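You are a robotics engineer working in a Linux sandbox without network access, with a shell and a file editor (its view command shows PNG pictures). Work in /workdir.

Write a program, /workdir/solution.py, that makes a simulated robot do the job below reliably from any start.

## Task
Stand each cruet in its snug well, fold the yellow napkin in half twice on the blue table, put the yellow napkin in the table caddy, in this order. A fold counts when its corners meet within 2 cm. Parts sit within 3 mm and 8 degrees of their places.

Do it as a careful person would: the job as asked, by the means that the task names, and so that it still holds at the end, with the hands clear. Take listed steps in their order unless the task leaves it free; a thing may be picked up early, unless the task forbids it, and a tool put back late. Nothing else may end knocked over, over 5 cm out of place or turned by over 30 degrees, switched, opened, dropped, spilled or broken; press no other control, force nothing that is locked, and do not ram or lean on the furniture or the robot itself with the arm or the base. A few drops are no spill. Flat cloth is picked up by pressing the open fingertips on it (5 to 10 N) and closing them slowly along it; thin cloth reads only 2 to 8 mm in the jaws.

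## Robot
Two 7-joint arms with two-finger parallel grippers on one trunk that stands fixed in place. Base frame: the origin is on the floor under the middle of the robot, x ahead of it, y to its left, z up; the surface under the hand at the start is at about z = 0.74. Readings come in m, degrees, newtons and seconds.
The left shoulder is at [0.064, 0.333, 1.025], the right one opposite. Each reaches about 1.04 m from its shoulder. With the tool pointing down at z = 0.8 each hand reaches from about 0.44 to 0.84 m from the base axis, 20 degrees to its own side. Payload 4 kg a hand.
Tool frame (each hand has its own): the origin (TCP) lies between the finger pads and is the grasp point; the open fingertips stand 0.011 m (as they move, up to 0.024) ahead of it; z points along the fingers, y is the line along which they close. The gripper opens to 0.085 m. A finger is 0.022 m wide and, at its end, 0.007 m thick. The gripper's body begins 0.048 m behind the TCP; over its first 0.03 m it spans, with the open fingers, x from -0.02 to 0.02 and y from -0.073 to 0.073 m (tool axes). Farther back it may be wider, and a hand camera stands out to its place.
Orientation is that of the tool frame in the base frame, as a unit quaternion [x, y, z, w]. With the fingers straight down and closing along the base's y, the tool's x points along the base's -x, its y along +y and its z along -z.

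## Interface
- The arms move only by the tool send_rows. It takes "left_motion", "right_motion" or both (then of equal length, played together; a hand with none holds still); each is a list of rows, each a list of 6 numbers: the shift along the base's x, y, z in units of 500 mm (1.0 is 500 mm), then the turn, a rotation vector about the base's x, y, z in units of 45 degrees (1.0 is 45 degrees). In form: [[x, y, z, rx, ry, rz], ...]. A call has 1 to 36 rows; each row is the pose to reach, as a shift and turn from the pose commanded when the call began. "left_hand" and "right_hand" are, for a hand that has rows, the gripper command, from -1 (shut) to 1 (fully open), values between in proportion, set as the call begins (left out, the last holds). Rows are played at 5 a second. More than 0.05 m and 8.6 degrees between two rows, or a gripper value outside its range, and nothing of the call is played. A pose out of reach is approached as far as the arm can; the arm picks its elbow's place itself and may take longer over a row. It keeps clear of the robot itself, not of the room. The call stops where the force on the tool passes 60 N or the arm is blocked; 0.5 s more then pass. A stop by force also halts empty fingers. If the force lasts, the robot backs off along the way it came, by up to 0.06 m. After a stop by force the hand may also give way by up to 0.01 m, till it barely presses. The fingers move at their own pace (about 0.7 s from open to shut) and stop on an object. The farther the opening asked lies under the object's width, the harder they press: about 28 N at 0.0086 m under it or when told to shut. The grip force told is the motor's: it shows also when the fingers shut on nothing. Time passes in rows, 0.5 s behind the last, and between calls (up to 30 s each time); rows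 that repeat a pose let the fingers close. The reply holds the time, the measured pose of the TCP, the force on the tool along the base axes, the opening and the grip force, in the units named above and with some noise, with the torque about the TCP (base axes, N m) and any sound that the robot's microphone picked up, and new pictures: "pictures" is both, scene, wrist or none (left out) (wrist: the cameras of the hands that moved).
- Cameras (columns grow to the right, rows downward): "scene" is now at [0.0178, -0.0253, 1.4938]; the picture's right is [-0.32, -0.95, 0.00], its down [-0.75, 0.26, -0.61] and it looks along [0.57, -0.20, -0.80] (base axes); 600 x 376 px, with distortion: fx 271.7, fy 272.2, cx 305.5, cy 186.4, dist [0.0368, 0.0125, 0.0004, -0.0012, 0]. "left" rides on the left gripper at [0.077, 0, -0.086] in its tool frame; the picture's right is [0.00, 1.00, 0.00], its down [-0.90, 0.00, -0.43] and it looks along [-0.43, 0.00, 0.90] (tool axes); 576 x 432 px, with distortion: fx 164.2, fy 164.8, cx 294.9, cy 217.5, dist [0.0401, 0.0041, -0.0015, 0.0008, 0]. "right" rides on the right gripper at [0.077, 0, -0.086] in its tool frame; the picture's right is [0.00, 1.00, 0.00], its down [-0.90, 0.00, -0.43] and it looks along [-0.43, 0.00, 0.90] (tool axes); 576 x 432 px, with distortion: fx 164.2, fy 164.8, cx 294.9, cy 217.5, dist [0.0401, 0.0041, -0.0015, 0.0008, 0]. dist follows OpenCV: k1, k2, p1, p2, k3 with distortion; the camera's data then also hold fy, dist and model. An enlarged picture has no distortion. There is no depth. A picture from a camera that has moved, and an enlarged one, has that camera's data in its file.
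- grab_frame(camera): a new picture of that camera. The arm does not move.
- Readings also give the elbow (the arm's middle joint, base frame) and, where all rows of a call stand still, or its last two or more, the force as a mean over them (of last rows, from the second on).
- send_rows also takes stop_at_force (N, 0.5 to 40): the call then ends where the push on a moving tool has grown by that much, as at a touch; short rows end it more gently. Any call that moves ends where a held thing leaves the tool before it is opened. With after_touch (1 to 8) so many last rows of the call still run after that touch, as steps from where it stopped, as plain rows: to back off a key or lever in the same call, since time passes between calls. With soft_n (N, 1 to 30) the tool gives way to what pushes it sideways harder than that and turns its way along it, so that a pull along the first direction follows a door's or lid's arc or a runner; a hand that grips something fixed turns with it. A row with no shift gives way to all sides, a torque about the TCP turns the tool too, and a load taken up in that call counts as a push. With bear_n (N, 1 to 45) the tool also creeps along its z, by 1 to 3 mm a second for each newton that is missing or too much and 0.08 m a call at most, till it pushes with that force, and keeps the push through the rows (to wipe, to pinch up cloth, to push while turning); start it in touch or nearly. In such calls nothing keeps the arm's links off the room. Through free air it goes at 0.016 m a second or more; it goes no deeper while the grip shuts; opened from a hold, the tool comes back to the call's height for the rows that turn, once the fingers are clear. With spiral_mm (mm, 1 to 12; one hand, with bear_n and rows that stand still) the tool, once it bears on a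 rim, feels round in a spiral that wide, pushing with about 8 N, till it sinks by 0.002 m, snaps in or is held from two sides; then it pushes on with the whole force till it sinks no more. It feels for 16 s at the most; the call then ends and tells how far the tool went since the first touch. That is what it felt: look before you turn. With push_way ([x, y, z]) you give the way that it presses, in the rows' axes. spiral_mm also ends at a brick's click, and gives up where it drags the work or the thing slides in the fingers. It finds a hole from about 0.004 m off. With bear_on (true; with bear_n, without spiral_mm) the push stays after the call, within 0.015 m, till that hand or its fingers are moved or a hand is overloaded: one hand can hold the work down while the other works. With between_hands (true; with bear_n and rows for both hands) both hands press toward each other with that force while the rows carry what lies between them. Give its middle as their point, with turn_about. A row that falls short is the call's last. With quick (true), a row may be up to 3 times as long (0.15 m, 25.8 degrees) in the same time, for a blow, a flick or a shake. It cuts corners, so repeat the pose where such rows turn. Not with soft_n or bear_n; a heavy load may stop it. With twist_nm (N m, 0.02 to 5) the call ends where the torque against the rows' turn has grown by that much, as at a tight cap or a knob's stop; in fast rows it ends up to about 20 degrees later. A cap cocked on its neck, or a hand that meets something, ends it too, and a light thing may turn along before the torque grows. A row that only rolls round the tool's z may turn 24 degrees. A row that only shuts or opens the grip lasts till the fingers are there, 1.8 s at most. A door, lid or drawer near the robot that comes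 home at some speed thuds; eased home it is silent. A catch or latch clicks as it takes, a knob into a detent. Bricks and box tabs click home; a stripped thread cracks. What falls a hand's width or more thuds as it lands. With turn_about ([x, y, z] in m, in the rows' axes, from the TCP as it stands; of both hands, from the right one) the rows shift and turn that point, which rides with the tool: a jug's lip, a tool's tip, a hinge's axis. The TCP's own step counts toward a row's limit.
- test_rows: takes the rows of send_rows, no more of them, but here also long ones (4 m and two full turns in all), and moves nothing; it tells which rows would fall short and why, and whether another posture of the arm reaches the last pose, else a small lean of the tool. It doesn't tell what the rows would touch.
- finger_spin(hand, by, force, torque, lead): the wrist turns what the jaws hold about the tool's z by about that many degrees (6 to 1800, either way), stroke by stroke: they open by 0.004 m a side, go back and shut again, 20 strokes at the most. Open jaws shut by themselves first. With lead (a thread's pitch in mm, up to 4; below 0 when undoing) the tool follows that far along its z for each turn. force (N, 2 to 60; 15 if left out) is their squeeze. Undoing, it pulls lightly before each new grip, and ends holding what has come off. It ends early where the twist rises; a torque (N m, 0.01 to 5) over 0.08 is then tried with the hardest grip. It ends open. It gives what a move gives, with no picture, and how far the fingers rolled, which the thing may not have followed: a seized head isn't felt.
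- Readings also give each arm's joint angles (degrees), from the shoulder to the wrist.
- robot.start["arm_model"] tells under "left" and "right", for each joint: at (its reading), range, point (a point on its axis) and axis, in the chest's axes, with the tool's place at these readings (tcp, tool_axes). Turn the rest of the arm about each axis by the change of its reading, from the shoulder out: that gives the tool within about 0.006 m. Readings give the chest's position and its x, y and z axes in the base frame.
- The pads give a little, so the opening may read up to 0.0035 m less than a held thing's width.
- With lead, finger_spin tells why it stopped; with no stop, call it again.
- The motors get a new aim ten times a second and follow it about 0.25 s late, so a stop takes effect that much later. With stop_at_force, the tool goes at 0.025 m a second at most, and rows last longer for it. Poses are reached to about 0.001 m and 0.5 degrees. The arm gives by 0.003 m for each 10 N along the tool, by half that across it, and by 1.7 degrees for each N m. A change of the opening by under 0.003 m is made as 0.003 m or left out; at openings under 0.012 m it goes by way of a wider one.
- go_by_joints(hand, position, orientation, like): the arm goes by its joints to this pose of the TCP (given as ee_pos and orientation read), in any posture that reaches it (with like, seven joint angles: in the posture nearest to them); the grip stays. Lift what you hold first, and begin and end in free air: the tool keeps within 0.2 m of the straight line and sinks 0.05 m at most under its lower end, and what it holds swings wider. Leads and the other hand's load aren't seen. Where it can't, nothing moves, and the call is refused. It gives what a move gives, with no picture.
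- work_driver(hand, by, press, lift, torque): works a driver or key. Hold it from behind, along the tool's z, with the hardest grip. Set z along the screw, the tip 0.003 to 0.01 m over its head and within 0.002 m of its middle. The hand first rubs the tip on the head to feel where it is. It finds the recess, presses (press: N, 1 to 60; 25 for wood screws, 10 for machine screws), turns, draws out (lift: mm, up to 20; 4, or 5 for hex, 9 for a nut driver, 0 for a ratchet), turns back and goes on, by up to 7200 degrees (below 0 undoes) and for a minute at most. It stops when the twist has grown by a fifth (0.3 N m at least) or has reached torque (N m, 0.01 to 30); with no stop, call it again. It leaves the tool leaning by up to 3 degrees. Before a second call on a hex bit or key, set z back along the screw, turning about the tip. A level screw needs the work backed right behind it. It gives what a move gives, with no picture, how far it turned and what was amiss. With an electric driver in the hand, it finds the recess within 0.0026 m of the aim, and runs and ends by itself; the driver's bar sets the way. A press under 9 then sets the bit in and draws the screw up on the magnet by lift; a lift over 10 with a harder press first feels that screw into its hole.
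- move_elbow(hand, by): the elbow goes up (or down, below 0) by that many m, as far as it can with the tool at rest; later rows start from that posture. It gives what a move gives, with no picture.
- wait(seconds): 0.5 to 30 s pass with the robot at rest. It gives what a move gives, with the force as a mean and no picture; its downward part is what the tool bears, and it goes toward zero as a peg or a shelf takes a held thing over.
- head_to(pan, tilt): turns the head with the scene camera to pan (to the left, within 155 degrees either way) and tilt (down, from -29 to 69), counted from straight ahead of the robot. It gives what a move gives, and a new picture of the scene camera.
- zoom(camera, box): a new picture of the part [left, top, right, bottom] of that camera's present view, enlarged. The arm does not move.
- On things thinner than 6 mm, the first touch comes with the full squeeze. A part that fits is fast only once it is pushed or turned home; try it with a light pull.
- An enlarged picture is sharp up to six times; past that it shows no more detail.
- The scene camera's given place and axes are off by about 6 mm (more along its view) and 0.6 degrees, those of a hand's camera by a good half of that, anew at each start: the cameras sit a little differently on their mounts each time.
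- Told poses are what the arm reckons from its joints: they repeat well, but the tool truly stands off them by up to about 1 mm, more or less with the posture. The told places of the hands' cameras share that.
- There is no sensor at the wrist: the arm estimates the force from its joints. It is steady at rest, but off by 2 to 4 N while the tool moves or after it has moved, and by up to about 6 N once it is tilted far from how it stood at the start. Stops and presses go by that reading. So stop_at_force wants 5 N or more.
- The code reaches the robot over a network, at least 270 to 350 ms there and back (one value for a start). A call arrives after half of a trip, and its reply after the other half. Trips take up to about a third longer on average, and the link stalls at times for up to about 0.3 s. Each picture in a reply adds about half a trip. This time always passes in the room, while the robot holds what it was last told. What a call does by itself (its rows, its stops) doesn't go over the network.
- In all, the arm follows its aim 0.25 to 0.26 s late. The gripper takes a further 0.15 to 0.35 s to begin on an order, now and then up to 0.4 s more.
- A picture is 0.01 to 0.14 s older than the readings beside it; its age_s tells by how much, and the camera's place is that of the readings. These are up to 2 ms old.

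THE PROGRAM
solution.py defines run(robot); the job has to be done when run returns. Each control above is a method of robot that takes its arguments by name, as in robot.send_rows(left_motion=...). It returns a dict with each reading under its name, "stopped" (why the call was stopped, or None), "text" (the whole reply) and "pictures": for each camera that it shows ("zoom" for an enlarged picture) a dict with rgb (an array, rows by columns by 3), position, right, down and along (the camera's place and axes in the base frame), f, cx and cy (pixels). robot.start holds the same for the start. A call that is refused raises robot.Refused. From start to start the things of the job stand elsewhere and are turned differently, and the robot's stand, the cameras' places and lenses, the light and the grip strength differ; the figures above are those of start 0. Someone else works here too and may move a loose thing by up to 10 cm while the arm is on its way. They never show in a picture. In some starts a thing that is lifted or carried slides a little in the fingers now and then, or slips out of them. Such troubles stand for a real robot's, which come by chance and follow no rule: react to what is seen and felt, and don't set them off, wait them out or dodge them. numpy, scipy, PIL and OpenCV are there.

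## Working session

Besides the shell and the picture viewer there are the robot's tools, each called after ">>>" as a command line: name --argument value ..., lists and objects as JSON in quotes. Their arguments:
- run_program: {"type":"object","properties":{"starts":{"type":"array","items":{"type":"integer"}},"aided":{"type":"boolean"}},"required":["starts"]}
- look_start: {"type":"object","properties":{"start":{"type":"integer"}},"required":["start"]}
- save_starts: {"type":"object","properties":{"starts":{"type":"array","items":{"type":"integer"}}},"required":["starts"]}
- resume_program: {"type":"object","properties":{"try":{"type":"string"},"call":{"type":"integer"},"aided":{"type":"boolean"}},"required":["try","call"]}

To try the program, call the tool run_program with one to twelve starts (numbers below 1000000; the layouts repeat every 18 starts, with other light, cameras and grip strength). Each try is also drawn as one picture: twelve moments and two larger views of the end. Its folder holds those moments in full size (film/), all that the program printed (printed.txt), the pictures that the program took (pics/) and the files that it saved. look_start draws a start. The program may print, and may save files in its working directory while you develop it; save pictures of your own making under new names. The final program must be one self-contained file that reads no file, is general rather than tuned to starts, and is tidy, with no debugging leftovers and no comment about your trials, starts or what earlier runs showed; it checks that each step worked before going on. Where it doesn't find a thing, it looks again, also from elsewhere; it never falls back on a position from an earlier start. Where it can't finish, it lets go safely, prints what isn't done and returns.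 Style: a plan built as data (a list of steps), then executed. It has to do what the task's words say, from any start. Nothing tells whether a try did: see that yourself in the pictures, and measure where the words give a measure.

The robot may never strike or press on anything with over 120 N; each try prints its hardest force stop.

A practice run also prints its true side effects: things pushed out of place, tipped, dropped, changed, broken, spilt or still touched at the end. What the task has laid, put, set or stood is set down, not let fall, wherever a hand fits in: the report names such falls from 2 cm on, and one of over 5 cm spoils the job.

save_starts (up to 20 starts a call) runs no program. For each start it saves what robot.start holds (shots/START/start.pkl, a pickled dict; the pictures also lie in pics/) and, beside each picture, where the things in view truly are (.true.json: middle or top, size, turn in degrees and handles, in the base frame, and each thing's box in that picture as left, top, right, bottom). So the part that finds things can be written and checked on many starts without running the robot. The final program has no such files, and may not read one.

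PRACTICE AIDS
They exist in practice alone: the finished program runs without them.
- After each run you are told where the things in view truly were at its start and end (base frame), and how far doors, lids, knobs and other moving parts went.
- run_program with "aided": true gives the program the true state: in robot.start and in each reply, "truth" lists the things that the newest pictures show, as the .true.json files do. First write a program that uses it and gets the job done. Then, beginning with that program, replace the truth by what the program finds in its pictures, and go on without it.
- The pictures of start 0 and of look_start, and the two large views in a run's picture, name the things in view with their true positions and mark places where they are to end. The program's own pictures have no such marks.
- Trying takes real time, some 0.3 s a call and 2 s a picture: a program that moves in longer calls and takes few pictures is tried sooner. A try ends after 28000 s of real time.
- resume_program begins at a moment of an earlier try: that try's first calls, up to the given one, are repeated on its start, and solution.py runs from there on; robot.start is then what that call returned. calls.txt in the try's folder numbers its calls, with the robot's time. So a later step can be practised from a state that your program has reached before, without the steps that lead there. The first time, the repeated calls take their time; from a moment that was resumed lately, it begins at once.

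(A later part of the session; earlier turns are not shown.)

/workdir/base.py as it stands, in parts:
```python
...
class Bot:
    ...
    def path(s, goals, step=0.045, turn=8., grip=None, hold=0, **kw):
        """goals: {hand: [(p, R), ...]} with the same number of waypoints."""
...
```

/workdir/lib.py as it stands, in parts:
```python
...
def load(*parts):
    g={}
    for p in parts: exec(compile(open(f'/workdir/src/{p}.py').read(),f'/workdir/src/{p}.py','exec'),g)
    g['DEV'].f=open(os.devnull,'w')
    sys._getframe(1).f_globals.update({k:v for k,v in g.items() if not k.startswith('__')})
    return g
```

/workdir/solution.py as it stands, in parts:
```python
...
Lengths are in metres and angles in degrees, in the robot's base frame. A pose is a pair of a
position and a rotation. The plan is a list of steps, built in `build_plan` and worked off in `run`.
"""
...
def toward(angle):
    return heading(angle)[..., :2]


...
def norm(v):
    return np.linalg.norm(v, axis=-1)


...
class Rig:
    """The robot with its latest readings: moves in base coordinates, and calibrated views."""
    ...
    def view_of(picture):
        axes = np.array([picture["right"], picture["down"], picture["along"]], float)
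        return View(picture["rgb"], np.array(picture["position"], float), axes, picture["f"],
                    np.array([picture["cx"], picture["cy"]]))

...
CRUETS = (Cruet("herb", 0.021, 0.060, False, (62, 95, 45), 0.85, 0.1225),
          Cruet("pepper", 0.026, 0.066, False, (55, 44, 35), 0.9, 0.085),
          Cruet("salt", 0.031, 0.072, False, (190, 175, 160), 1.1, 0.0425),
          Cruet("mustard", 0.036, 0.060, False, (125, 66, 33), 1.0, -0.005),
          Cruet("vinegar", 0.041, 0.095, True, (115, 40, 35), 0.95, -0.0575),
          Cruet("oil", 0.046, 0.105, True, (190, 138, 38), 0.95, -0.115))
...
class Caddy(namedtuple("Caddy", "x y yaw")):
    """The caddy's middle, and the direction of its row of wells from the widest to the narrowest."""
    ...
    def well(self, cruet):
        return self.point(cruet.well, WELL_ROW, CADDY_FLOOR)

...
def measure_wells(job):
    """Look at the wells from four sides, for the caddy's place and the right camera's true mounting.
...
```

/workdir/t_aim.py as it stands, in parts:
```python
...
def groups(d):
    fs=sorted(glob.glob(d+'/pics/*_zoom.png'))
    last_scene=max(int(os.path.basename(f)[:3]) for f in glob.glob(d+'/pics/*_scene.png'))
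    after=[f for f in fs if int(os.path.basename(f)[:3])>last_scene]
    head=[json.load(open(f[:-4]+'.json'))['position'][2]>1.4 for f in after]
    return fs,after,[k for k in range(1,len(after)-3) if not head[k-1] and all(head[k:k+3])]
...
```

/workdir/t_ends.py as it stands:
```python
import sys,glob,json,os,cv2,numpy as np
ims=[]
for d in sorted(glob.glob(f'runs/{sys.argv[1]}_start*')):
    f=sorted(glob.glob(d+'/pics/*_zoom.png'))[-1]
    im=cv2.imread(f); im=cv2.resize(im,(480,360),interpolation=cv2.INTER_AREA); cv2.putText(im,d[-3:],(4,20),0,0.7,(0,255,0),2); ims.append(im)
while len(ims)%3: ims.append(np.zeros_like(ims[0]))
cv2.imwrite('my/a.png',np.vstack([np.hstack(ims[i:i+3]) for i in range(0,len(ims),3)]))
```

>>> run_program --starts '[471,472,473,474,478,480,483,484,486,489,496,498]'

```text
start 471: the program ran to its end; ended at 715 s after 285 calls; force stops 0; side effects: none; picture: runs/053_start471/film.png
truly, at the start (base frame, m): table caddy middle [0.658, -0.035, 0.753], turned 12.0 degrees; oil cruet middle [0.68, -0.675, 0.798], turned -97.0 degrees; vinegar cruet middle [0.659, -0.766, 0.793], turned -76.0 degrees; mustard cruet middle [0.6, -0.666, 0.776], turned -97.0 degrees; salt cruet middle [0.505, -0.65, 0.782], turned -77.0 degrees; pepper cruet middle [0.628, -0.608, 0.773], turned 49.0 degrees; herb cruet middle [0.511, -0.736, 0.776], turned -97.0 degrees; yellow napkin middle [0.602, -0.414, 0.749], its own corners [[0.707, -0.247, 0.741], [0.565, -0.273, 0.741], [0.477, -0.578, 0.741], [0.65, -0.547, 0.741]], 47% lying open; blue table top [0.763, -0.36, 0.74], turned -90.0 degrees; table caddy top [0.665, -0.068, 0.747], turned 12.0 degrees; cork tray middle [0.596, -0.706, 0.747], turned -97.0 degrees
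truly, at the end (base frame, m): table caddy middle [0.658, -0.035, 0.753], turned 12.0 degrees; oil cruet middle [0.519, 0.053, 0.799], turned -33.0 degrees; vinegar cruet middle [0.575, 0.064, 0.794], turned -13.0 degrees; mustard cruet middle [0.627, 0.076, 0.777], turned -29.0 degrees; salt cruet middle [0.674, 0.086, 0.783], turned -13.0 degrees; pepper cruet middle [0.714, 0.095, 0.78], turned 114.0 degrees; herb cruet middle [0.751, 0.103, 0.777], turned -24.0 degrees; yellow napkin middle [0.649, -0.064, 0.75], its own corners [[0.552, 0.0, 0.749], [0.555, -0.005, 0.748], [0.559, 0.002, 0.751], [0.557, -0.002, 0.75]], 27% lying open; blue table top [0.763, -0.36, 0.74], turned -90.0 degrees; table caddy top [0.665, -0.068, 0.747], turned 12.0 degrees; cork tray middle [0.596, -0.706, 0.747], turned -97.0 degrees
truly, parts that move: radio tuning knob turns from 0 (shut) to 270 (open) degrees: 0 at the start, 0 to 0 on the way, 0 at the end; radio volume knob turns from 0 (shut) to 270 (open) degrees: 0 at the start, 0 to 0 on the way, 0 at the end; right buffet top drawer slides from 0 (shut) to 290 (open) mm: 0 at the start, 0 to 0 on the way, 0 at the end
Done: the cruets stand in their wells and the folded napkin lies in the caddy.

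start 472: the program ran to its end; ended at 747 s after 287 calls; force stops 0; side effects: none; picture: runs/053_start472/film.png
truly, at the start (base frame, m): table caddy middle [0.666, 0.079, 0.753], turned -94.0 degrees; oil cruet middle [0.708, -0.57, 0.798], turned -90.0 degrees; vinegar cruet middle [0.616, -0.654, 0.793], turned -71.0 degrees; mustard cruet middle [0.601, -0.578, 0.776], turned 17.0 degrees; salt cruet middle [0.775, -0.702, 0.776], turned -100.0 degrees; pepper cruet middle [0.7, -0.647, 0.779], turned -110.0 degrees; herb cruet middle [0.506, -0.512, 0.77], turned 63.0 degrees; yellow napkin middle [0.591, -0.334, 0.749], its own corners [[0.703, -0.172, 0.741], [0.56, -0.191, 0.741], [0.459, -0.492, 0.741], [0.631, -0.468, 0.741]], 47% lying open; blue table top [0.813, -0.26, 0.74], turned -90.0 degrees; table caddy top [0.633, 0.081, 0.747], turned -94.0 degrees
truly, at the end (base frame, m): table caddy middle [0.666, 0.079, 0.753], turned -94.0 degrees; oil cruet middle [0.789, 0.188, 0.799], turned -69.0 degrees; vinegar cruet middle [0.785, 0.129, 0.794], turned 39.0 degrees; mustard cruet middle [0.782, 0.078, 0.777], turned 71.0 degrees; salt cruet middle [0.779, 0.03, 0.783], turned 10.0 degrees; pepper cruet middle [0.775, -0.012, 0.78], turned -21.0 degrees; herb cruet middle [0.772, -0.049, 0.777], turned 106.0 degrees; yellow napkin middle [0.627, 0.085, 0.75], its own corners [[0.553, 0.173, 0.749], [0.555, 0.167, 0.748], [0.557, 0.173, 0.751], [0.553, 0.171, 0.75]], 27% lying open; blue table top [0.813, -0.26, 0.74], turned -90.0 degrees; table caddy top [0.633, 0.081, 0.747], turned -94.0 degrees
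truly, parts that move: radio tuning knob turns from 0 (shut) to 270 (open) degrees: 0 at the start, 0 to 0 on the way, 0 at the end; radio volume knob turns from 0 (shut) to 270 (open) degrees: 0 at the start, 0 to 0 on the way, 0 at the end; right buffet top drawer slides from 0 (shut) to 290 (open) mm: 0 at the start, 0 to 0 on the way, 0 at the end
Done: the cruets stand in their wells and the folded napkin lies in the caddy.

start 473: the program ran to its end; ended at 728 s after 289 calls; force stops 0; side effects: none; picture: runs/053_start473/film.png
truly, at the start (base frame, m): table caddy middle [0.631, -0.041, 0.753], turned -88.0 degrees; oil cruet middle [0.674, -0.697, 0.798], turned 51.0 degrees; vinegar cruet middle [0.662, -0.781, 0.793], turned 142.0 degrees; mustard cruet middle [0.603, -0.684, 0.776], turned -93.0 degrees; salt cruet middle [0.581, -0.783, 0.782], turned -155.0 degrees; pepper cruet middle [0.553, -0.702, 0.779], turned 148.0 degrees; herb cruet middle [0.485, -0.76, 0.776], turned -151.0 degrees; yellow napkin middle [0.559, -0.442, 0.749], its own corners [[0.68, -0.286, 0.741], [0.531, -0.298, 0.741], [0.422, -0.596, 0.741], [0.593, -0.578, 0.741]], 48% lying open; blue table top [0.763, -0.36, 0.74], turned -90.0 degrees; table caddy top [0.597, -0.042, 0.747], turned -88.0 degrees; cork tray middle [0.601, -0.724, 0.747], turned -93.0 degrees
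truly, at the end (base frame, m): table caddy middle [0.631, -0.041, 0.753], turned -88.0 degrees; oil cruet middle [0.742, 0.078, 0.799], turned 143.0 degrees; vinegar cruet middle [0.744, 0.022, 0.794], turned -117.0 degrees; mustard cruet middle [0.747, -0.03, 0.777], turned 28.0 degrees; salt cruet middle [0.748, -0.078, 0.783], turned -25.0 degrees; pepper cruet middle [0.75, -0.12, 0.78], turned -124.0 degrees; herb cruet middle [0.752, -0.158, 0.777], turned -92.0 degrees; yellow napkin middle [0.591, -0.039, 0.75], its own corners [[0.508, 0.042, 0.749], [0.514, 0.037, 0.748], [0.513, 0.04, 0.752], [0.51, 0.038, 0.75]], 26% lying open; blue table top [0.763, -0.36, 0.74], turned -90.0 degrees; table caddy top [0.598, -0.042, 0.747], turned -88.0 degrees; cork tray middle [0.601, -0.724, 0.747], turned -93.0 degrees
truly, parts that move: radio tuning knob turns from 0 (shut) to 270 (open) degrees: 0 at the start, 0 to 0 on the way, 0 at the end; radio volume knob turns from 0 (shut) to 270 (open) degrees: 0 at the start, 0 to 0 on the way, 0 at the end; right buffet top drawer slides from 0 (shut) to 290 (open) mm: 0 at the start, 0 to 0 on the way, 0 at the end
Done: the cruets stand in their wells and the folded napkin lies in the caddy.

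start 474: the program ran to its end; ended at 754 s after 290 calls; force stops 0; side effects: none; picture: runs/053_start474/film.png
truly, at the start (base frame, m): table caddy middle [0.659, 0.04, 0.753], turned -177.0 degrees; oil cruet middle [0.708, -0.57, 0.798], turned -90.0 degrees; vinegar cruet middle [0.681, -0.665, 0.793], turned 90.0 degrees; mustard cruet middle [0.521, -0.594, 0.776], turned 151.0 degrees; salt cruet middle [0.64, -0.588, 0.782], turned 1.0 degrees; pepper cruet middle [0.576, -0.597, 0.779], turned -14.0 degrees; herb cruet middle [0.614, -0.671, 0.776], turned -133.0 degrees; yellow napkin middle [0.652, -0.314, 0.749], its own corners [[0.757, -0.147, 0.741], [0.614, -0.173, 0.741], [0.527, -0.478, 0.741], [0.699, -0.447, 0.741]], 47% lying open; blue table top [0.813, -0.26, 0.74], turned -90.0 degrees; table caddy top [0.657, 0.074, 0.747], turned -177.0 degrees; cork tray middle [0.628, -0.61, 0.747], turned -90.0 degrees
truly, at the end (base frame, m): table caddy middle [0.659, 0.04, 0.753], turned -177.0 degrees; oil cruet middle [0.781, -0.07, 0.799], turned -34.0 degrees; vinegar cruet middle [0.722, -0.072, 0.794], turned 130.0 degrees; mustard cruet middle [0.671, -0.076, 0.777], turned -172.0 degrees; salt cruet middle [0.623, -0.078, 0.783], turned 35.0 degrees; pepper cruet middle [0.581, -0.079, 0.78], turned 24.0 degrees; herb cruet middle [0.543, -0.081, 0.777], turned -74.0 degrees; yellow napkin middle [0.654, 0.078, 0.75], its own corners [[0.572, 0.161, 0.749], [0.574, 0.152, 0.748], [0.575, 0.156, 0.752], [0.571, 0.152, 0.75]], 28% lying open; blue table top [0.813, -0.26, 0.74], turned -90.0 degrees; table caddy top [0.657, 0.074, 0.747], turned -177.0 degrees
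truly, parts that move: radio tuning knob turns from 0 (shut) to 270 (open) degrees: 0 at the start, 0 to 0 on the way, 0 at the end
stand cruet 5 of 6 in its well: the vinegar cruet is not seen in its well
Done: the cruets stand in their wells and the folded napkin lies in the caddy.

start 478: the program ran to its end; ended at 904 s after 338 calls; force stops 0; side effects: none; picture: runs/053_start478/film.png
truly, at the start (base frame, m): table caddy middle [0.622, -0.005, 0.753], turned -94.0 degrees; oil cruet middle [0.727, -0.587, 0.798], turned 83.0 degrees; vinegar cruet middle [0.711, -0.664, 0.793], turned -89.0 degrees; mustard cruet middle [0.645, -0.617, 0.776], turned 98.0 degrees; salt cruet middle [0.644, -0.681, 0.782], turned -34.0 degrees; pepper cruet middle [0.55, -0.586, 0.779], turned -89.0 degrees; herb cruet middle [0.489, -0.598, 0.77], turned -150.0 degrees; yellow napkin middle [0.616, -0.415, 0.751], its own corners [[0.705, -0.239, 0.742], [0.566, -0.279, 0.741], [0.564, -0.583, 0.75], [0.684, -0.545, 0.748]], 44% lying open; blue table top [0.813, -0.31, 0.74], turned -90.0 degrees; table caddy top [0.588, -0.003, 0.747], turned -94.0 degrees; cork tray middle [0.631, -0.625, 0.747], turned -89.0 degrees
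truly, at the end (base frame, m): table caddy middle [0.622, -0.005, 0.753], turned -94.0 degrees; oil cruet middle [0.746, 0.101, 0.799], turned 156.0 degrees; vinegar cruet middle [0.741, 0.044, 0.794], turned -2.0 degrees; mustard cruet middle [0.738, -0.008, 0.777], turned -155.0 degrees; salt cruet middle [0.734, -0.055, 0.783], turned 89.0 degrees; pepper cruet middle [0.731, -0.098, 0.78], turned 18.0 degrees; herb cruet middle [0.728, -0.135, 0.777], turned -102.0 degrees; yellow napkin middle [0.577, 0.0, 0.75], its own corners [[0.51, 0.09, 0.748], [0.513, 0.092, 0.748], [0.506, 0.086, 0.751], [0.504, 0.086, 0.749]], 26% lying open; blue table top [0.813, -0.31, 0.74], turned -90.0 degrees; table caddy top [0.588, -0.003, 0.747], turned -94.0 degrees
truly, parts that move: radio tuning knob turns from 0 (shut) to 270 (open) degrees: 0 at the start, 0 to 0 on the way, 0 at the end; radio volume knob turns from 0 (shut) to 270 (open) degrees: 0 at the start, 0 to 0 on the way, 0 at the end
Done: the cruets stand in their wells and the folded napkin lies in the caddy.

start 480: the program ran to its end; ended at 733 s after 282 calls; force stops 0; side effects: none; picture: runs/053_start480/film.png
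truly, at the start (base frame, m): table caddy middle [0.613, -0.018, 0.753], turned -91.0 degrees; oil cruet middle [0.714, -0.583, 0.798], turned -84.0 degrees; vinegar cruet middle [0.723, -0.663, 0.793], turned -84.0 degrees; mustard cruet middle [0.557, -0.594, 0.776], turned 136.0 degrees; salt cruet middle [0.664, -0.678, 0.782], turned 102.0 degrees; pepper cruet middle [0.485, -0.643, 0.773], turned 59.0 degrees; herb cruet middle [0.597, -0.686, 0.776], turned 21.0 degrees; yellow napkin middle [0.652, -0.364, 0.749], its own corners [[0.757, -0.197, 0.741], [0.615, -0.223, 0.741], [0.527, -0.528, 0.741], [0.7, -0.497, 0.741]], 47% lying open; blue table top [0.813, -0.31, 0.74], turned -90.0 degrees; table caddy top [0.579, -0.017, 0.747], turned -91.0 degrees; cork tray middle [0.639, -0.632, 0.747], turned -84.0 degrees
truly, at the end (base frame, m): table caddy middle [0.613, -0.018, 0.753], turned -91.0 degrees; oil cruet middle [0.729, 0.097, 0.799], turned -5.0 degrees; vinegar cruet middle [0.728, 0.04, 0.794], turned -14.0 degrees; mustard cruet middle [0.727, -0.014, 0.777], turned -111.0 degrees; salt cruet middle [0.726, -0.061, 0.783], turned -146.0 degrees; pepper cruet middle [0.726, -0.104, 0.78], turned 175.0 degrees; herb cruet middle [0.726, -0.141, 0.777], turned 70.0 degrees; yellow napkin middle [0.579, -0.015, 0.75], its own corners [[0.501, 0.068, 0.749], [0.503, 0.06, 0.748], [0.503, 0.067, 0.751], [0.498, 0.062, 0.749]], 28% lying open; blue table top [0.813, -0.31, 0.74], turned -90.0 degrees; table caddy top [0.579, -0.017, 0.747], turned -91.0 degrees
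truly, parts that move: radio tuning knob turns from 0 (shut) to 270 (open) degrees: 0 at the start, 0 to 0 on the way, 0 at the end; radio volume knob turns from 0 (shut) to 270 (open) degrees: 0 at the start, 0 to 0 on the way, 0 at the end
Done: the cruets stand in their wells and the folded napkin lies in the caddy.

start 483: the program ran to its end; ended at 719 s after 287 calls; force stops 0; side effects: none; picture: runs/053_start483/film.png
truly, at the start (base frame, m): table caddy middle [0.616, 0.08, 0.753], turned 82.0 degrees; oil cruet middle [0.708, -0.57, 0.798], turned -90.0 degrees; vinegar cruet middle [0.723, -0.654, 0.793], turned -103.0 degrees; mustard cruet middle [0.628, -0.57, 0.776], turned -90.0 degrees; salt cruet middle [0.628, -0.65, 0.782], turned -90.0 degrees; pepper cruet middle [0.582, -0.668, 0.779], turned -164.0 degrees; herb cruet middle [0.729, -0.512, 0.77], turned -23.0 degrees; yellow napkin middle [0.652, -0.314, 0.749], its own corners [[0.757, -0.147, 0.741], [0.615, -0.173, 0.741], [0.527, -0.478, 0.741], [0.7, -0.447, 0.741]], 47% lying open; blue table top [0.813, -0.26, 0.74], turned -90.0 degrees; table caddy top [0.649, 0.075, 0.747], turned 82.0 degrees; cork tray middle [0.628, -0.61, 0.747], turned -90.0 degrees
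truly, at the end (base frame, m): table caddy middle [0.616, 0.08, 0.753], turned 82.0 degrees; oil cruet middle [0.486, -0.02, 0.799], turned -3.0 degrees; vinegar cruet middle [0.494, 0.037, 0.794], turned -31.0 degrees; mustard cruet middle [0.5, 0.089, 0.777], turned -9.0 degrees; salt cruet middle [0.508, 0.136, 0.783], turned 5.0 degrees; pepper cruet middle [0.513, 0.179, 0.78], turned -85.0 degrees; herb cruet middle [0.519, 0.215, 0.777], turned 96.0 degrees; yellow napkin middle [0.644, 0.058, 0.753], its own corners [[0.547, -0.004, 0.749], [0.556, -0.004, 0.748], [0.55, -0.003, 0.751], [0.555, -0.006, 0.75]], 27% lying open; blue table top [0.813, -0.26, 0.74], turned -90.0 degrees; table caddy top [0.649, 0.075, 0.747], turned 82.0 degrees
truly, parts that move: radio tuning knob turns from 0 (shut) to 270 (open) degrees: 0 at the start, 0 to 0 on the way, 0 at the end; radio volume knob turns from 0 (shut) to 270 (open) degrees: 0 at the start, 0 to 0 on the way, 0 at the end
Done: the cruets stand in their wells and the folded napkin lies in the caddy.

start 484: the program ran to its end; ended at 764 s after 300 calls; force stops 0; side effects: none; picture: runs/053_start484/film.png
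truly, at the start (base frame, m): table caddy middle [0.675, 0.058, 0.753], turned -94.0 degrees; oil cruet middle [0.681, -0.556, 0.798], turned 163.0 degrees; vinegar cruet middle [0.506, -0.625, 0.793], turned -167.0 degrees; mustard cruet middle [0.629, -0.636, 0.776], turned 45.0 degrees; salt cruet middle [0.711, -0.656, 0.782], turned -11.0 degrees; pepper cruet middle [0.553, -0.599, 0.779], turned -162.0 degrees; herb cruet middle [0.586, -0.686, 0.776], turned 111.0 degrees; yellow napkin middle [0.643, -0.352, 0.749], its own corners [[0.76, -0.193, 0.741], [0.618, -0.208, 0.741], [0.506, -0.505, 0.741], [0.681, -0.489, 0.741]], 48% lying open; blue table top [0.813, -0.26, 0.74], turned -90.0 degrees; table caddy top [0.642, 0.06, 0.747], turned -94.0 degrees
truly, at the end (base frame, m): table caddy middle [0.675, 0.058, 0.753], turned -94.0 degrees; oil cruet middle [0.797, 0.167, 0.799], turned -179.0 degrees; vinegar cruet middle [0.794, 0.109, 0.794], turned -103.0 degrees; mustard cruet middle [0.791, 0.057, 0.777], turned 159.0 degrees; salt cruet middle [0.786, 0.009, 0.783], turned 107.0 degrees; pepper cruet middle [0.784, -0.032, 0.78], turned -91.0 degrees; herb cruet middle [0.782, -0.07, 0.777], turned 165.0 degrees; yellow napkin middle [0.631, 0.065, 0.75], its own corners [[0.562, 0.158, 0.748], [0.563, 0.147, 0.748], [0.564, 0.156, 0.75], [0.559, 0.152, 0.749]], 27% lying open; blue table top [0.813, -0.26, 0.74], turned -90.0 degrees; table caddy top [0.642, 0.06, 0.747], turned -94.0 degrees
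truly, parts that move: radio tuning knob turns from 0 (shut) to 270 (open) degrees: 0 at the start, 0 to 0 on the way, 0 at the end; radio volume knob turns from 0 (shut) to 270 (open) degrees: 0 at the start, 0 to 0 on the way, 0 at the end
stand cruet 3 of 6 in its well: the mustard cruet is no longer where it was
Done: the cruets stand in their wells and the folded napkin lies in the caddy.

start 486: the program ran to its end; ended at 738 s after 286 calls; force stops 0; side effects: none; picture: runs/053_start486/film.png
truly, at the start (base frame, m): table caddy middle [0.61, 0.027, 0.753], turned -91.0 degrees; oil cruet middle [0.687, -0.572, 0.798], turned 10.0 degrees; vinegar cruet middle [0.732, -0.641, 0.793], turned -144.0 degrees; mustard cruet middle [0.613, -0.571, 0.776], turned 31.0 degrees; salt cruet middle [0.618, -0.639, 0.782], turned -41.0 degrees; pepper cruet middle [0.552, -0.595, 0.779], turned -15.0 degrees; herb cruet middle [0.484, -0.691, 0.77], turned -21.0 degrees; yellow napkin middle [0.66, -0.337, 0.749], its own corners [[0.79, -0.19, 0.741], [0.648, -0.19, 0.741], [0.512, -0.48, 0.741], [0.683, -0.477, 0.741]], 48% lying open; blue table top [0.813, -0.26, 0.74], turned -90.0 degrees; table caddy top [0.577, 0.028, 0.747], turned -91.0 degrees
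truly, at the end (base frame, m): table caddy middle [0.61, 0.027, 0.753], turned -91.0 degrees; oil cruet middle [0.729, 0.14, 0.799], turned 86.0 degrees; vinegar cruet middle [0.727, 0.083, 0.794], turned -42.0 degrees; mustard cruet middle [0.726, 0.031, 0.777], turned 142.0 degrees; salt cruet middle [0.725, -0.017, 0.783], turned 93.0 degrees; pepper cruet middle [0.725, -0.059, 0.78], turned 95.0 degrees; herb cruet middle [0.723, -0.097, 0.777], turned 38.0 degrees; yellow napkin middle [0.567, 0.035, 0.75], its own corners [[0.487, 0.121, 0.748], [0.489, 0.113, 0.748], [0.494, 0.115, 0.752], [0.49, 0.113, 0.75]], 26% lying open; blue table top [0.813, -0.26, 0.74], turned -90.0 degrees; table caddy top [0.577, 0.028, 0.747], turned -91.0 degrees
truly, parts that move: radio tuning knob turns from 0 (shut) to 270 (open) degrees: 0 at the start, 0 to 0 on the way, 0 at the end; radio volume knob turns from 0 (shut) to 270 (open) degrees: 0 at the start, 0 to 0 on the way, 0 at the end
Done: the cruets stand in their wells and the folded napkin lies in the caddy.

start 489: the program ran to its end; ended at 731 s after 282 calls; force stops 0; side effects: none; picture: runs/053_start489/film.png
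truly, at the start (base frame, m): table caddy middle [0.658, -0.036, 0.753], turned 12.0 degrees; oil cruet middle [0.679, -0.676, 0.798], turned -97.0 degrees; vinegar cruet middle [0.659, -0.766, 0.793], turned -76.0 degrees; mustard cruet middle [0.6, -0.666, 0.776], turned -97.0 degrees; salt cruet middle [0.505, -0.65, 0.782], turned -77.0 degrees; pepper cruet middle [0.628, -0.609, 0.773], turned 49.0 degrees; herb cruet middle [0.511, -0.736, 0.776], turned -97.0 degrees; yellow napkin middle [0.602, -0.414, 0.749], its own corners [[0.707, -0.247, 0.741], [0.564, -0.273, 0.741], [0.477, -0.578, 0.741], [0.649, -0.547, 0.741]], 47% lying open; blue table top [0.763, -0.36, 0.74], turned -90.0 degrees; table caddy top [0.665, -0.068, 0.747], turned 12.0 degrees; cork tray middle [0.595, -0.706, 0.747], turned -97.0 degrees
truly, at the end (base frame, m): table caddy middle [0.658, -0.036, 0.753], turned 12.0 degrees; oil cruet middle [0.519, 0.053, 0.799], turned -33.0 degrees; vinegar cruet middle [0.575, 0.065, 0.794], turned -13.0 degrees; mustard cruet middle [0.628, 0.076, 0.777], turned -29.0 degrees; salt cruet middle [0.673, 0.087, 0.783], turned -13.0 degrees; pepper cruet middle [0.715, 0.095, 0.78], turned 113.0 degrees; herb cruet middle [0.752, 0.103, 0.777], turned -23.0 degrees; yellow napkin middle [0.658, -0.07, 0.75], its own corners [[0.56, -0.008, 0.748], [0.569, -0.009, 0.748], [0.566, -0.007, 0.751], [0.567, -0.015, 0.749]], 27% lying open; blue table top [0.763, -0.36, 0.74], turned -90.0 degrees; table caddy top [0.665, -0.068, 0.747], turned 12.0 degrees; cork tray middle [0.595, -0.706, 0.747], turned -97.0 degrees
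truly, parts that move: radio tuning knob turns from 0 (shut) to 270 (open) degrees: 0 at the start, 0 to 0 on the way, 0 at the end; radio volume knob turns from 0 (shut) to 270 (open) degrees: 0 at the start, 0 to 0 on the way, 0 at the end; right buffet top drawer slides from 0 (shut) to 290 (open) mm: 0 at the start, 0 to 0 on the way, 0 at the end
Done: the cruets stand in their wells and the folded napkin lies in the caddy.

start 496: the program ran to its end; ended at 749 s after 297 calls; force stops 0; side effects: none; picture: runs/053_start496/film.png
truly, at the start (base frame, m): table caddy middle [0.622, -0.005, 0.753], turned -94.0 degrees; oil cruet middle [0.728, -0.587, 0.798], turned 83.0 degrees; vinegar cruet middle [0.712, -0.664, 0.793], turned -89.0 degrees; mustard cruet middle [0.645, -0.617, 0.776], turned 98.0 degrees; salt cruet middle [0.645, -0.681, 0.782], turned -34.0 degrees; pepper cruet middle [0.551, -0.586, 0.779], turned -89.0 degrees; herb cruet middle [0.489, -0.598, 0.77], turned -150.0 degrees; yellow napkin middle [0.616, -0.415, 0.751], its own corners [[0.705, -0.239, 0.742], [0.566, -0.279, 0.741], [0.564, -0.582, 0.75], [0.684, -0.545, 0.748]], 44% lying open; blue table top [0.813, -0.31, 0.74], turned -90.0 degrees; table caddy top [0.588, -0.003, 0.747], turned -94.0 degrees; cork tray middle [0.631, -0.625, 0.747], turned -89.0 degrees
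truly, at the end (base frame, m): table caddy middle [0.622, -0.005, 0.753], turned -94.0 degrees; oil cruet middle [0.745, 0.102, 0.799], turned 157.0 degrees; vinegar cruet middle [0.742, 0.045, 0.794], turned -2.0 degrees; mustard cruet middle [0.738, -0.007, 0.777], turned -159.0 degrees; salt cruet middle [0.734, -0.055, 0.783], turned 91.0 degrees; pepper cruet middle [0.731, -0.096, 0.78], turned 12.0 degrees; herb cruet middle [0.729, -0.135, 0.777], turned -100.0 degrees; yellow napkin middle [0.582, 0.003, 0.75], its own corners [[0.505, 0.093, 0.749], [0.507, 0.084, 0.748], [0.509, 0.085, 0.752], [0.505, 0.084, 0.75]], 27% lying open; blue table top [0.813, -0.31, 0.74], turned -90.0 degrees; table caddy top [0.588, -0.003, 0.747], turned -94.0 degrees
truly, parts that move: radio tuning knob turns from 0 (shut) to 270 (open) degrees: 0 at the start, 0 to 0 on the way, 0 at the end; radio volume knob turns from 0 (shut) to 270 (open) degrees: 0 at the start, 0 to 0 on the way, 0 at the end
Done: the cruets stand in their wells and the folded napkin lies in the caddy.

start 498: the program ran to its end; ended at 718 s after 288 calls; force stops 0; side effects: none; picture: runs/053_start498/film.png
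truly, at the start (base frame, m): table caddy middle [0.613, -0.018, 0.753], turned -91.0 degrees; oil cruet middle [0.714, -0.583, 0.798], turned -84.0 degrees; vinegar cruet middle [0.723, -0.663, 0.793], turned -84.0 degrees; mustard cruet middle [0.557, -0.594, 0.776], turned 136.0 degrees; salt cruet middle [0.664, -0.678, 0.782], turned 102.0 degrees; pepper cruet middle [0.485, -0.643, 0.773], turned 59.0 degrees; herb cruet middle [0.596, -0.686, 0.776], turned 21.0 degrees; yellow napkin middle [0.652, -0.364, 0.749], its own corners [[0.757, -0.197, 0.741], [0.614, -0.223, 0.741], [0.527, -0.528, 0.741], [0.699, -0.497, 0.741]], 47% lying open; blue table top [0.813, -0.31, 0.74], turned -90.0 degrees; table caddy top [0.579, -0.018, 0.747], turned -91.0 degrees; cork tray middle [0.639, -0.632, 0.747], turned -84.0 degrees
truly, at the end (base frame, m): table caddy middle [0.613, -0.018, 0.753], turned -91.0 degrees; oil cruet middle [0.731, 0.096, 0.799], turned -5.0 degrees; vinegar cruet middle [0.73, 0.038, 0.794], turned -12.0 degrees; mustard cruet middle [0.727, -0.015, 0.777], turned -111.0 degrees; salt cruet middle [0.728, -0.063, 0.783], turned -144.0 degrees; pepper cruet middle [0.727, -0.105, 0.78], turned 174.0 degrees; herb cruet middle [0.725, -0.143, 0.777], turned 70.0 degrees; yellow napkin middle [0.57, -0.016, 0.75], its own corners [[0.492, 0.07, 0.749], [0.498, 0.064, 0.748], [0.495, 0.065, 0.752], [0.494, 0.061, 0.75]], 26% lying open; blue table top [0.813, -0.31, 0.74], turned -90.0 degrees; table caddy top [0.579, -0.018, 0.747], turned -91.0 degrees
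truly, parts that move: radio tuning knob turns from 0 (shut) to 270 (open) degrees: 0 at the start, 0 to 0 on the way, 0 at the end; radio volume knob turns from 0 (shut) to 270 (open) degrees: 0 at the start, 0 to 0 on the way, 0 at the end
Done: the cruets stand in their wells and the folded napkin lies in the caddy.
```

```bash
cd /workdir; python t_ends.py 053 2>&1 | head -3; cat > t_meas.py <<'E'
import numpy as np, itertools, importlib.util, glob, os, json
sp=importlib.util.spec_from_file_location('S','solution.py'); S=importlib.util.module_from_spec(sp); sp.loader.exec_module(S)
D={471:((.658,-.035,12),[(.519,.053),(.575,.064),(.627,.076),(.674,.086),(.714,.095),(.751,.103)],[[0.552,0.0,0.749],[0.555,-0.005,0.748],[0.559,0.002,0.751],[0.557,-0.002,0.75]]),
472:((.666,.079,-94),[(.789,.188),(.785,.129),(.782,.078),(.779,.03),(.775,-.012),(.772,-.049)],[[0.553,0.173,0.749],[0.555,0.167,0.748],[0.557,0.173,0.751],[0.553,0.171,0.75]]),
473:((.631,-.041,-88),[(.742,.078),(.744,.022),(.747,-.03),(.748,-.078),(.75,-.12),(.752,-.158)],[[0.508,0.042,0.749],[0.514,0.037,0.748],[0.513,0.04,0.752],[0.51,0.038,0.75]]),
474:((.659,.04,-177),[(.781,-.07),(.722,-.072),(.671,-.076),(.623,-.078),(.581,-.079),(.543,-.081)],[[0.572,0.161,0.749],[0.574,0.152,0.748],[0.575,0.156,0.752],[0.571,0.152,0.75]]),
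478:((.622,-.005,-94),[(.746,.101),(.741,.044),(.738,-.008),(.734,-.055),(.731,-.098),(.728,-.135)],[[0.51,0.09,0.748],[0.513,0.092,0.748],[0.506,0.086,0.751],[0.504,0.086,0.749]]),
480:((.613,-.018,-91),[(.729,.097),(.728,.04),(.727,-.014),(.726,-.061),(.726,-.104),(.726,-.141)],[[0.501,0.068,0.749],[0.503,0.06,0.748],[0.503,0.067,0.751],[0.498,0.062,0.749]]),
483:((.616,.08,82),[(.486,-.02),(.494,.037),(.5,.089),(.508,.136),(.513,.179),(.519,.215)],[[0.547,-0.004,0.749],[0.556,-0.004,0.748],[0.55,-0.003,0.751],[0.555,-0.006,0.75]]),
484:((.675,.058,-94),[(.797,.167),(.794,.109),(.791,.057),(.786,.009),(.784,-.032),(.782,-.07)],[[0.562,0.158,0.748],[0.563,0.147,0.748],[0.564,0.156,0.75],[0.559,0.152,0.749]]),
486:((.61,.027,-91),[(.729,.14),(.727,.083),(.726,.031),(.725,-.017),(.725,-.059),(.723,-.097)],[[0.487,0.121,0.748],[0.489,0.113,0.748],[0.494,0.115,0.752],[0.49,0.113,0.75]]),
489:((.658,-.036,12),[(.519,.053),(.575,.065),(.628,.076),(.673,.087),(.715,.095),(.752,.103)],[[0.56,-0.008,0.748],[0.569,-0.009,0.748],[0.566,-0.007,0.751],[0.567,-0.015,0.749]]),
496:((.622,-.005,-94),[(.745,.102),(.742,.045),(.738,-.007),(.734,-.055),(.731,-.096),(.729,-.135)],[[0.505,0.093,0.749],[0.507,0.084,0.748],[0.509,0.085,0.752],[0.505,0.084,0.75]]),
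498:((.613,-.018,-91),[(.731,.096),(.73,.038),(.727,-.015),(.728,-.063),(.727,-.105),(.725,-.143)],[[0.492,0.07,0.749],[0.498,0.064,0.748],[0.495,0.065,0.752],[0.494,0.061,0.75]])}
print([c.name for c in S.CRUETS])
for k,(c,cr,co) in D.items():
    cad=S.Caddy(*c); W=np.array([cad.well(q)[:2] for q in S.CRUETS])
    off=[np.linalg.norm(W-p,axis=1).min()*1000 for p in cr]
    d=f'runs/053_start{k}'; fs=sorted(glob.glob(d+'/pics/*_zoom.png'))
    last=max(int(os.path.basename(f)[:3]) for f in glob.glob(d+'/pics/*_scene.png'))
    seq=''.join('H' if json.load(open(f[:-4]+'.json'))['position'][2]>1.4 else '.' for f in fs if int(os.path.basename(f)[:3])>last)
    print(k,'cruet off max',round(max(off),1),'corner spread',round(max(np.linalg.norm(np.subtract(a,b)) for a,b in itertools.combinations(co,2))*1000,1),seq)
E
python t_meas.py 2>&1 | tail -14; cmp solution.py my/final_053.py && echo same
```

```text
['herb', 'pepper', 'salt', 'mustard', 'vinegar', 'oil']
471 cruet off max 3.5 corner spread 8.6 .....HHH....HHH.H...HH...
472 cruet off max 2.8 corner spread 7.0 .....HHH....HHH.H...HH...
473 cruet off max 3.1 corner spread 7.9 .....HHH....HHH.H...HH...
474 cruet off max 2.6 corner spread 9.3 .....HHH....HHH.H...HH...
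478 cruet off max 2.4 corner spread 10.9 ...........HHH....HHH.H...HH...
480 cruet off max 2.5 corner spread 8.3 .....HHH....HHH.H...HH...
483 cruet off max 3.1 corner spread 9.1 .....HHH....HHH.H...HH...
484 cruet off max 3.0 corner spread 11.0 .....HHH....HHH.H...HH...
486 cruet off max 3.0 corner spread 10.0 .....HHH....HHH.H...HH...
489 cruet off max 3.9 corner spread 9.9 .....HHH....HHH.H...HH...
496 cruet off max 2.3 corner spread 9.4 ......HHHH....HHH.H...HH...
498 cruet off max 2.2 corner spread 9.3 .....HHHH....HHH.H...HH...
same
```

View /workdir/my/a.png

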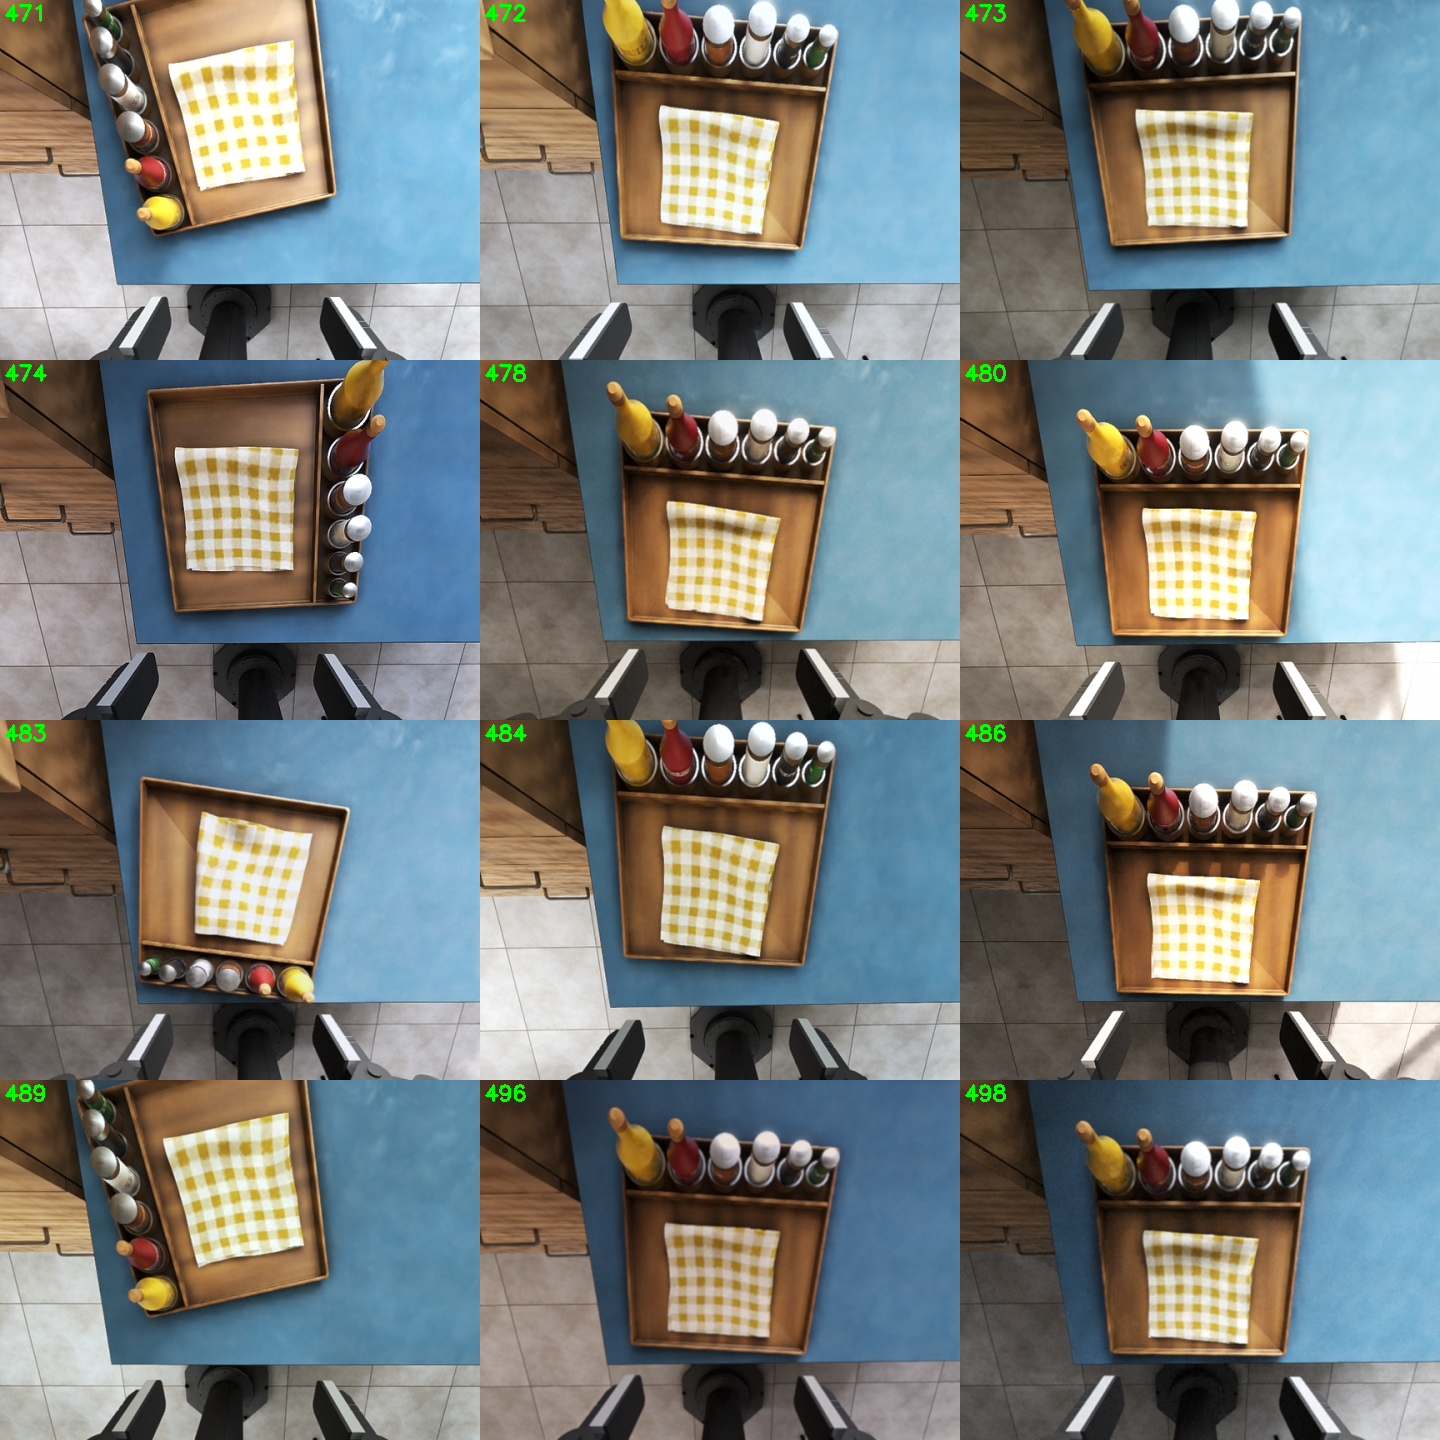

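```bash
cd /workdir; cat > t_meas2.py <<'E'
import types
from PIL import Image
exec(open('t_meas.py').read().split("print([c.name")[0])
def pv(f):
    j=json.load(open(f[:-4]+'.json')); j['rgb']=np.array(Image.open(f).convert('RGB')); return S.Rig.view_of(j)
res=[]
for k,(c,cr,co) in D.items():
    fs=sorted(glob.glob(f'runs/053_start{k}/pics/*_zoom.png'))[3:7]; views=iter([pv(f) for f in fs])
    job=types.SimpleNamespace(rig=types.SimpleNamespace(camera_errors={}),caddy=S.Caddy(*c))
    S.find_caddy=lambda j:None; S.view_wells=lambda j,*a:next(views); S.measure_wells(job)
    W=np.array([job.caddy.well(q)[:2] for q in S.CRUETS])[::-1]
    off=(np.array(cr)-W)*1000
    ax=S.toward(c[2]+np.array([0,90]))
    print(k,np.linalg.norm(off,axis=1).round(1),'model origin - reported middle',((np.array(job.caddy[:2])-c[:2])@ax.T*1000).round(1),flush=True)
print(S.CRUETS[0]); 
E
python t_meas2.py 2>&1 | tail -14; grep -n "def well" -A4 solution.py; grep -n "def lips" -A10 solution.py; grep -c "#dbg\|DEV" solution.py; grep -n "open(\|import " solution.py
```

```text
471 [1.9 0.8 1.8 2.2 1.2 1.4] model origin - reported middle [-3.2 -0. ]
472 [0.4 2.  1.7 2.5 1.6 1.3] model origin - reported middle [-3.2  0.2]
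473 [2.2 0.9 0.9 0.8 1.8 2.9] model origin - reported middle [-2.9  1.4]
474 [1.9 2.  0.9 0.4 0.9 0.3] model origin - reported middle [-1.6  2.3]
478 [0.9 1.  0.2 0.3 0.5 0.3] model origin - reported middle [-1.2  1.7]
480 [1.7 1.9 0.3 0.8 1.2 2.3] model origin - reported middle [-1.8  0.1]
483 [1.3 1.3 1.4 1.3 2.1 1. ] model origin - reported middle [-3.4  1.2]
484 [1.3 1.5 2.4 0.6 2.4 2.5] model origin - reported middle [-1.1 -0.3]
486 [4.2 4.6 4.5 3.8 3.9 3.5] model origin - reported middle [1.1 4.3]
489 [1.1 0.8 1.6 1.3 0.7 1. ] model origin - reported middle [-1.9  1.6]
496 [1.5 1.8 2.1 2.4 2.6 4.2] model origin - reported middle [-3.6 -0.2]
498 [3.  1.9 2.1 1.2 2.  1.2] model origin - reported middle [-1.1  1.6]
Cruet(name='herb', diameter=0.021, height=0.06, necked=False, colour=(62, 95, 45), clarity=0.85, well=0.1225)
581:    def well(self, cruet):
582-        return self.point(cruet.well, WELL_ROW, CADDY_FLOOR)
583-
584-    def walls(self):
585-        """The rim and the strip with the wells as upright cylinders: rows of x, y, radius and height of the top."""
591:    def lips(self, cruets):
592-        """Points on the outer edge of the steel lips of these cruets' wells, with their normals."""
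593-        normals = heading(np.arange(0, 360, 6))
594-        points = [at_height(self.well(c), CADDY_TOP) + normals * (c.diameter / 2 + WELL_LIP) for c in cruets]
595-        return np.vstack(points), np.tile(normals, (len(cruets), 1))
596-
597-
598-class Chart:
599-    """A level grid over the table, rows along x and columns along y."""
600-
601-    def __init__(self, low, high, cell):
0
6:from collections import namedtuple
7:from contextlib import suppress
8:from itertools import combinations, product
10:import cv2
11:import numpy as np
12:from scipy import ndimage
13:from scipy.optimize import least_squares
14:from scipy.spatial.transform import Rotation
```

```bash
cd /workdir; cat > t_meas3.py <<'E'
exec(open('t_meas.py').read().split("print([c.name")[0])
from scipy.optimize import least_squares
model=np.array([(q.well,S.WELL_ROW) for q in S.CRUETS])[::-1]
def res(x):
    out=[]
    for (k,(c,cr,co)),dy in zip(D.items(),x[2:]):
        ax=S.toward(c[2]+dy+np.array([0,90]))
        out.append(((np.array(cr)-c[:2])@ax.T-model)*1000-x[:2])
    return np.array(out)
r=least_squares(lambda x:res(x).ravel(),np.zeros(14),bounds=([-9,-9]+[-.5]*12,[9,9]+[.5]*12))
print('common offset of the row from the reported middle, mm',r.x[:2].round(1))
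for k,o in zip(D,res(r.x)): print(k,np.linalg.norm(o,axis=1).round(1))
E
python t_meas3.py 2>&1 | tail -14; cmp solution.py my/final_053.py && echo "solution.py is the tested build"
```

```text
common offset of the row from the reported middle, mm [-1.3  1.4]
471 [0.7 1.1 0.3 0.9 1.1 1. ]
472 [0.8 0.9 0.7 0.6 0.6 1.2]
473 [1.6 0.1 1.  0.2 0.6 1.1]
474 [0.5 1.2 1.1 0.8 0.3 0.3]
478 [0.9 0.8 0.5 0.2 0.7 0.5]
480 [1.2 1.6 1.6 1.8 1.3 0.6]
483 [0.3 0.4 0.9 0.9 0.5 1.2]
484 [0.7 0.3 0.5 1.6 1.2 0.5]
486 [1.2 0.3 0.6 0.6 1.5 0.4]
489 [1.3 1.2 1.  1.6 0.4 0.4]
496 [0.8 0.7 0.5 0.5 0.9 1. ]
498 [0.9 0.3 1.5 1.1 0.9 0.8]
solution.py is the tested build
```

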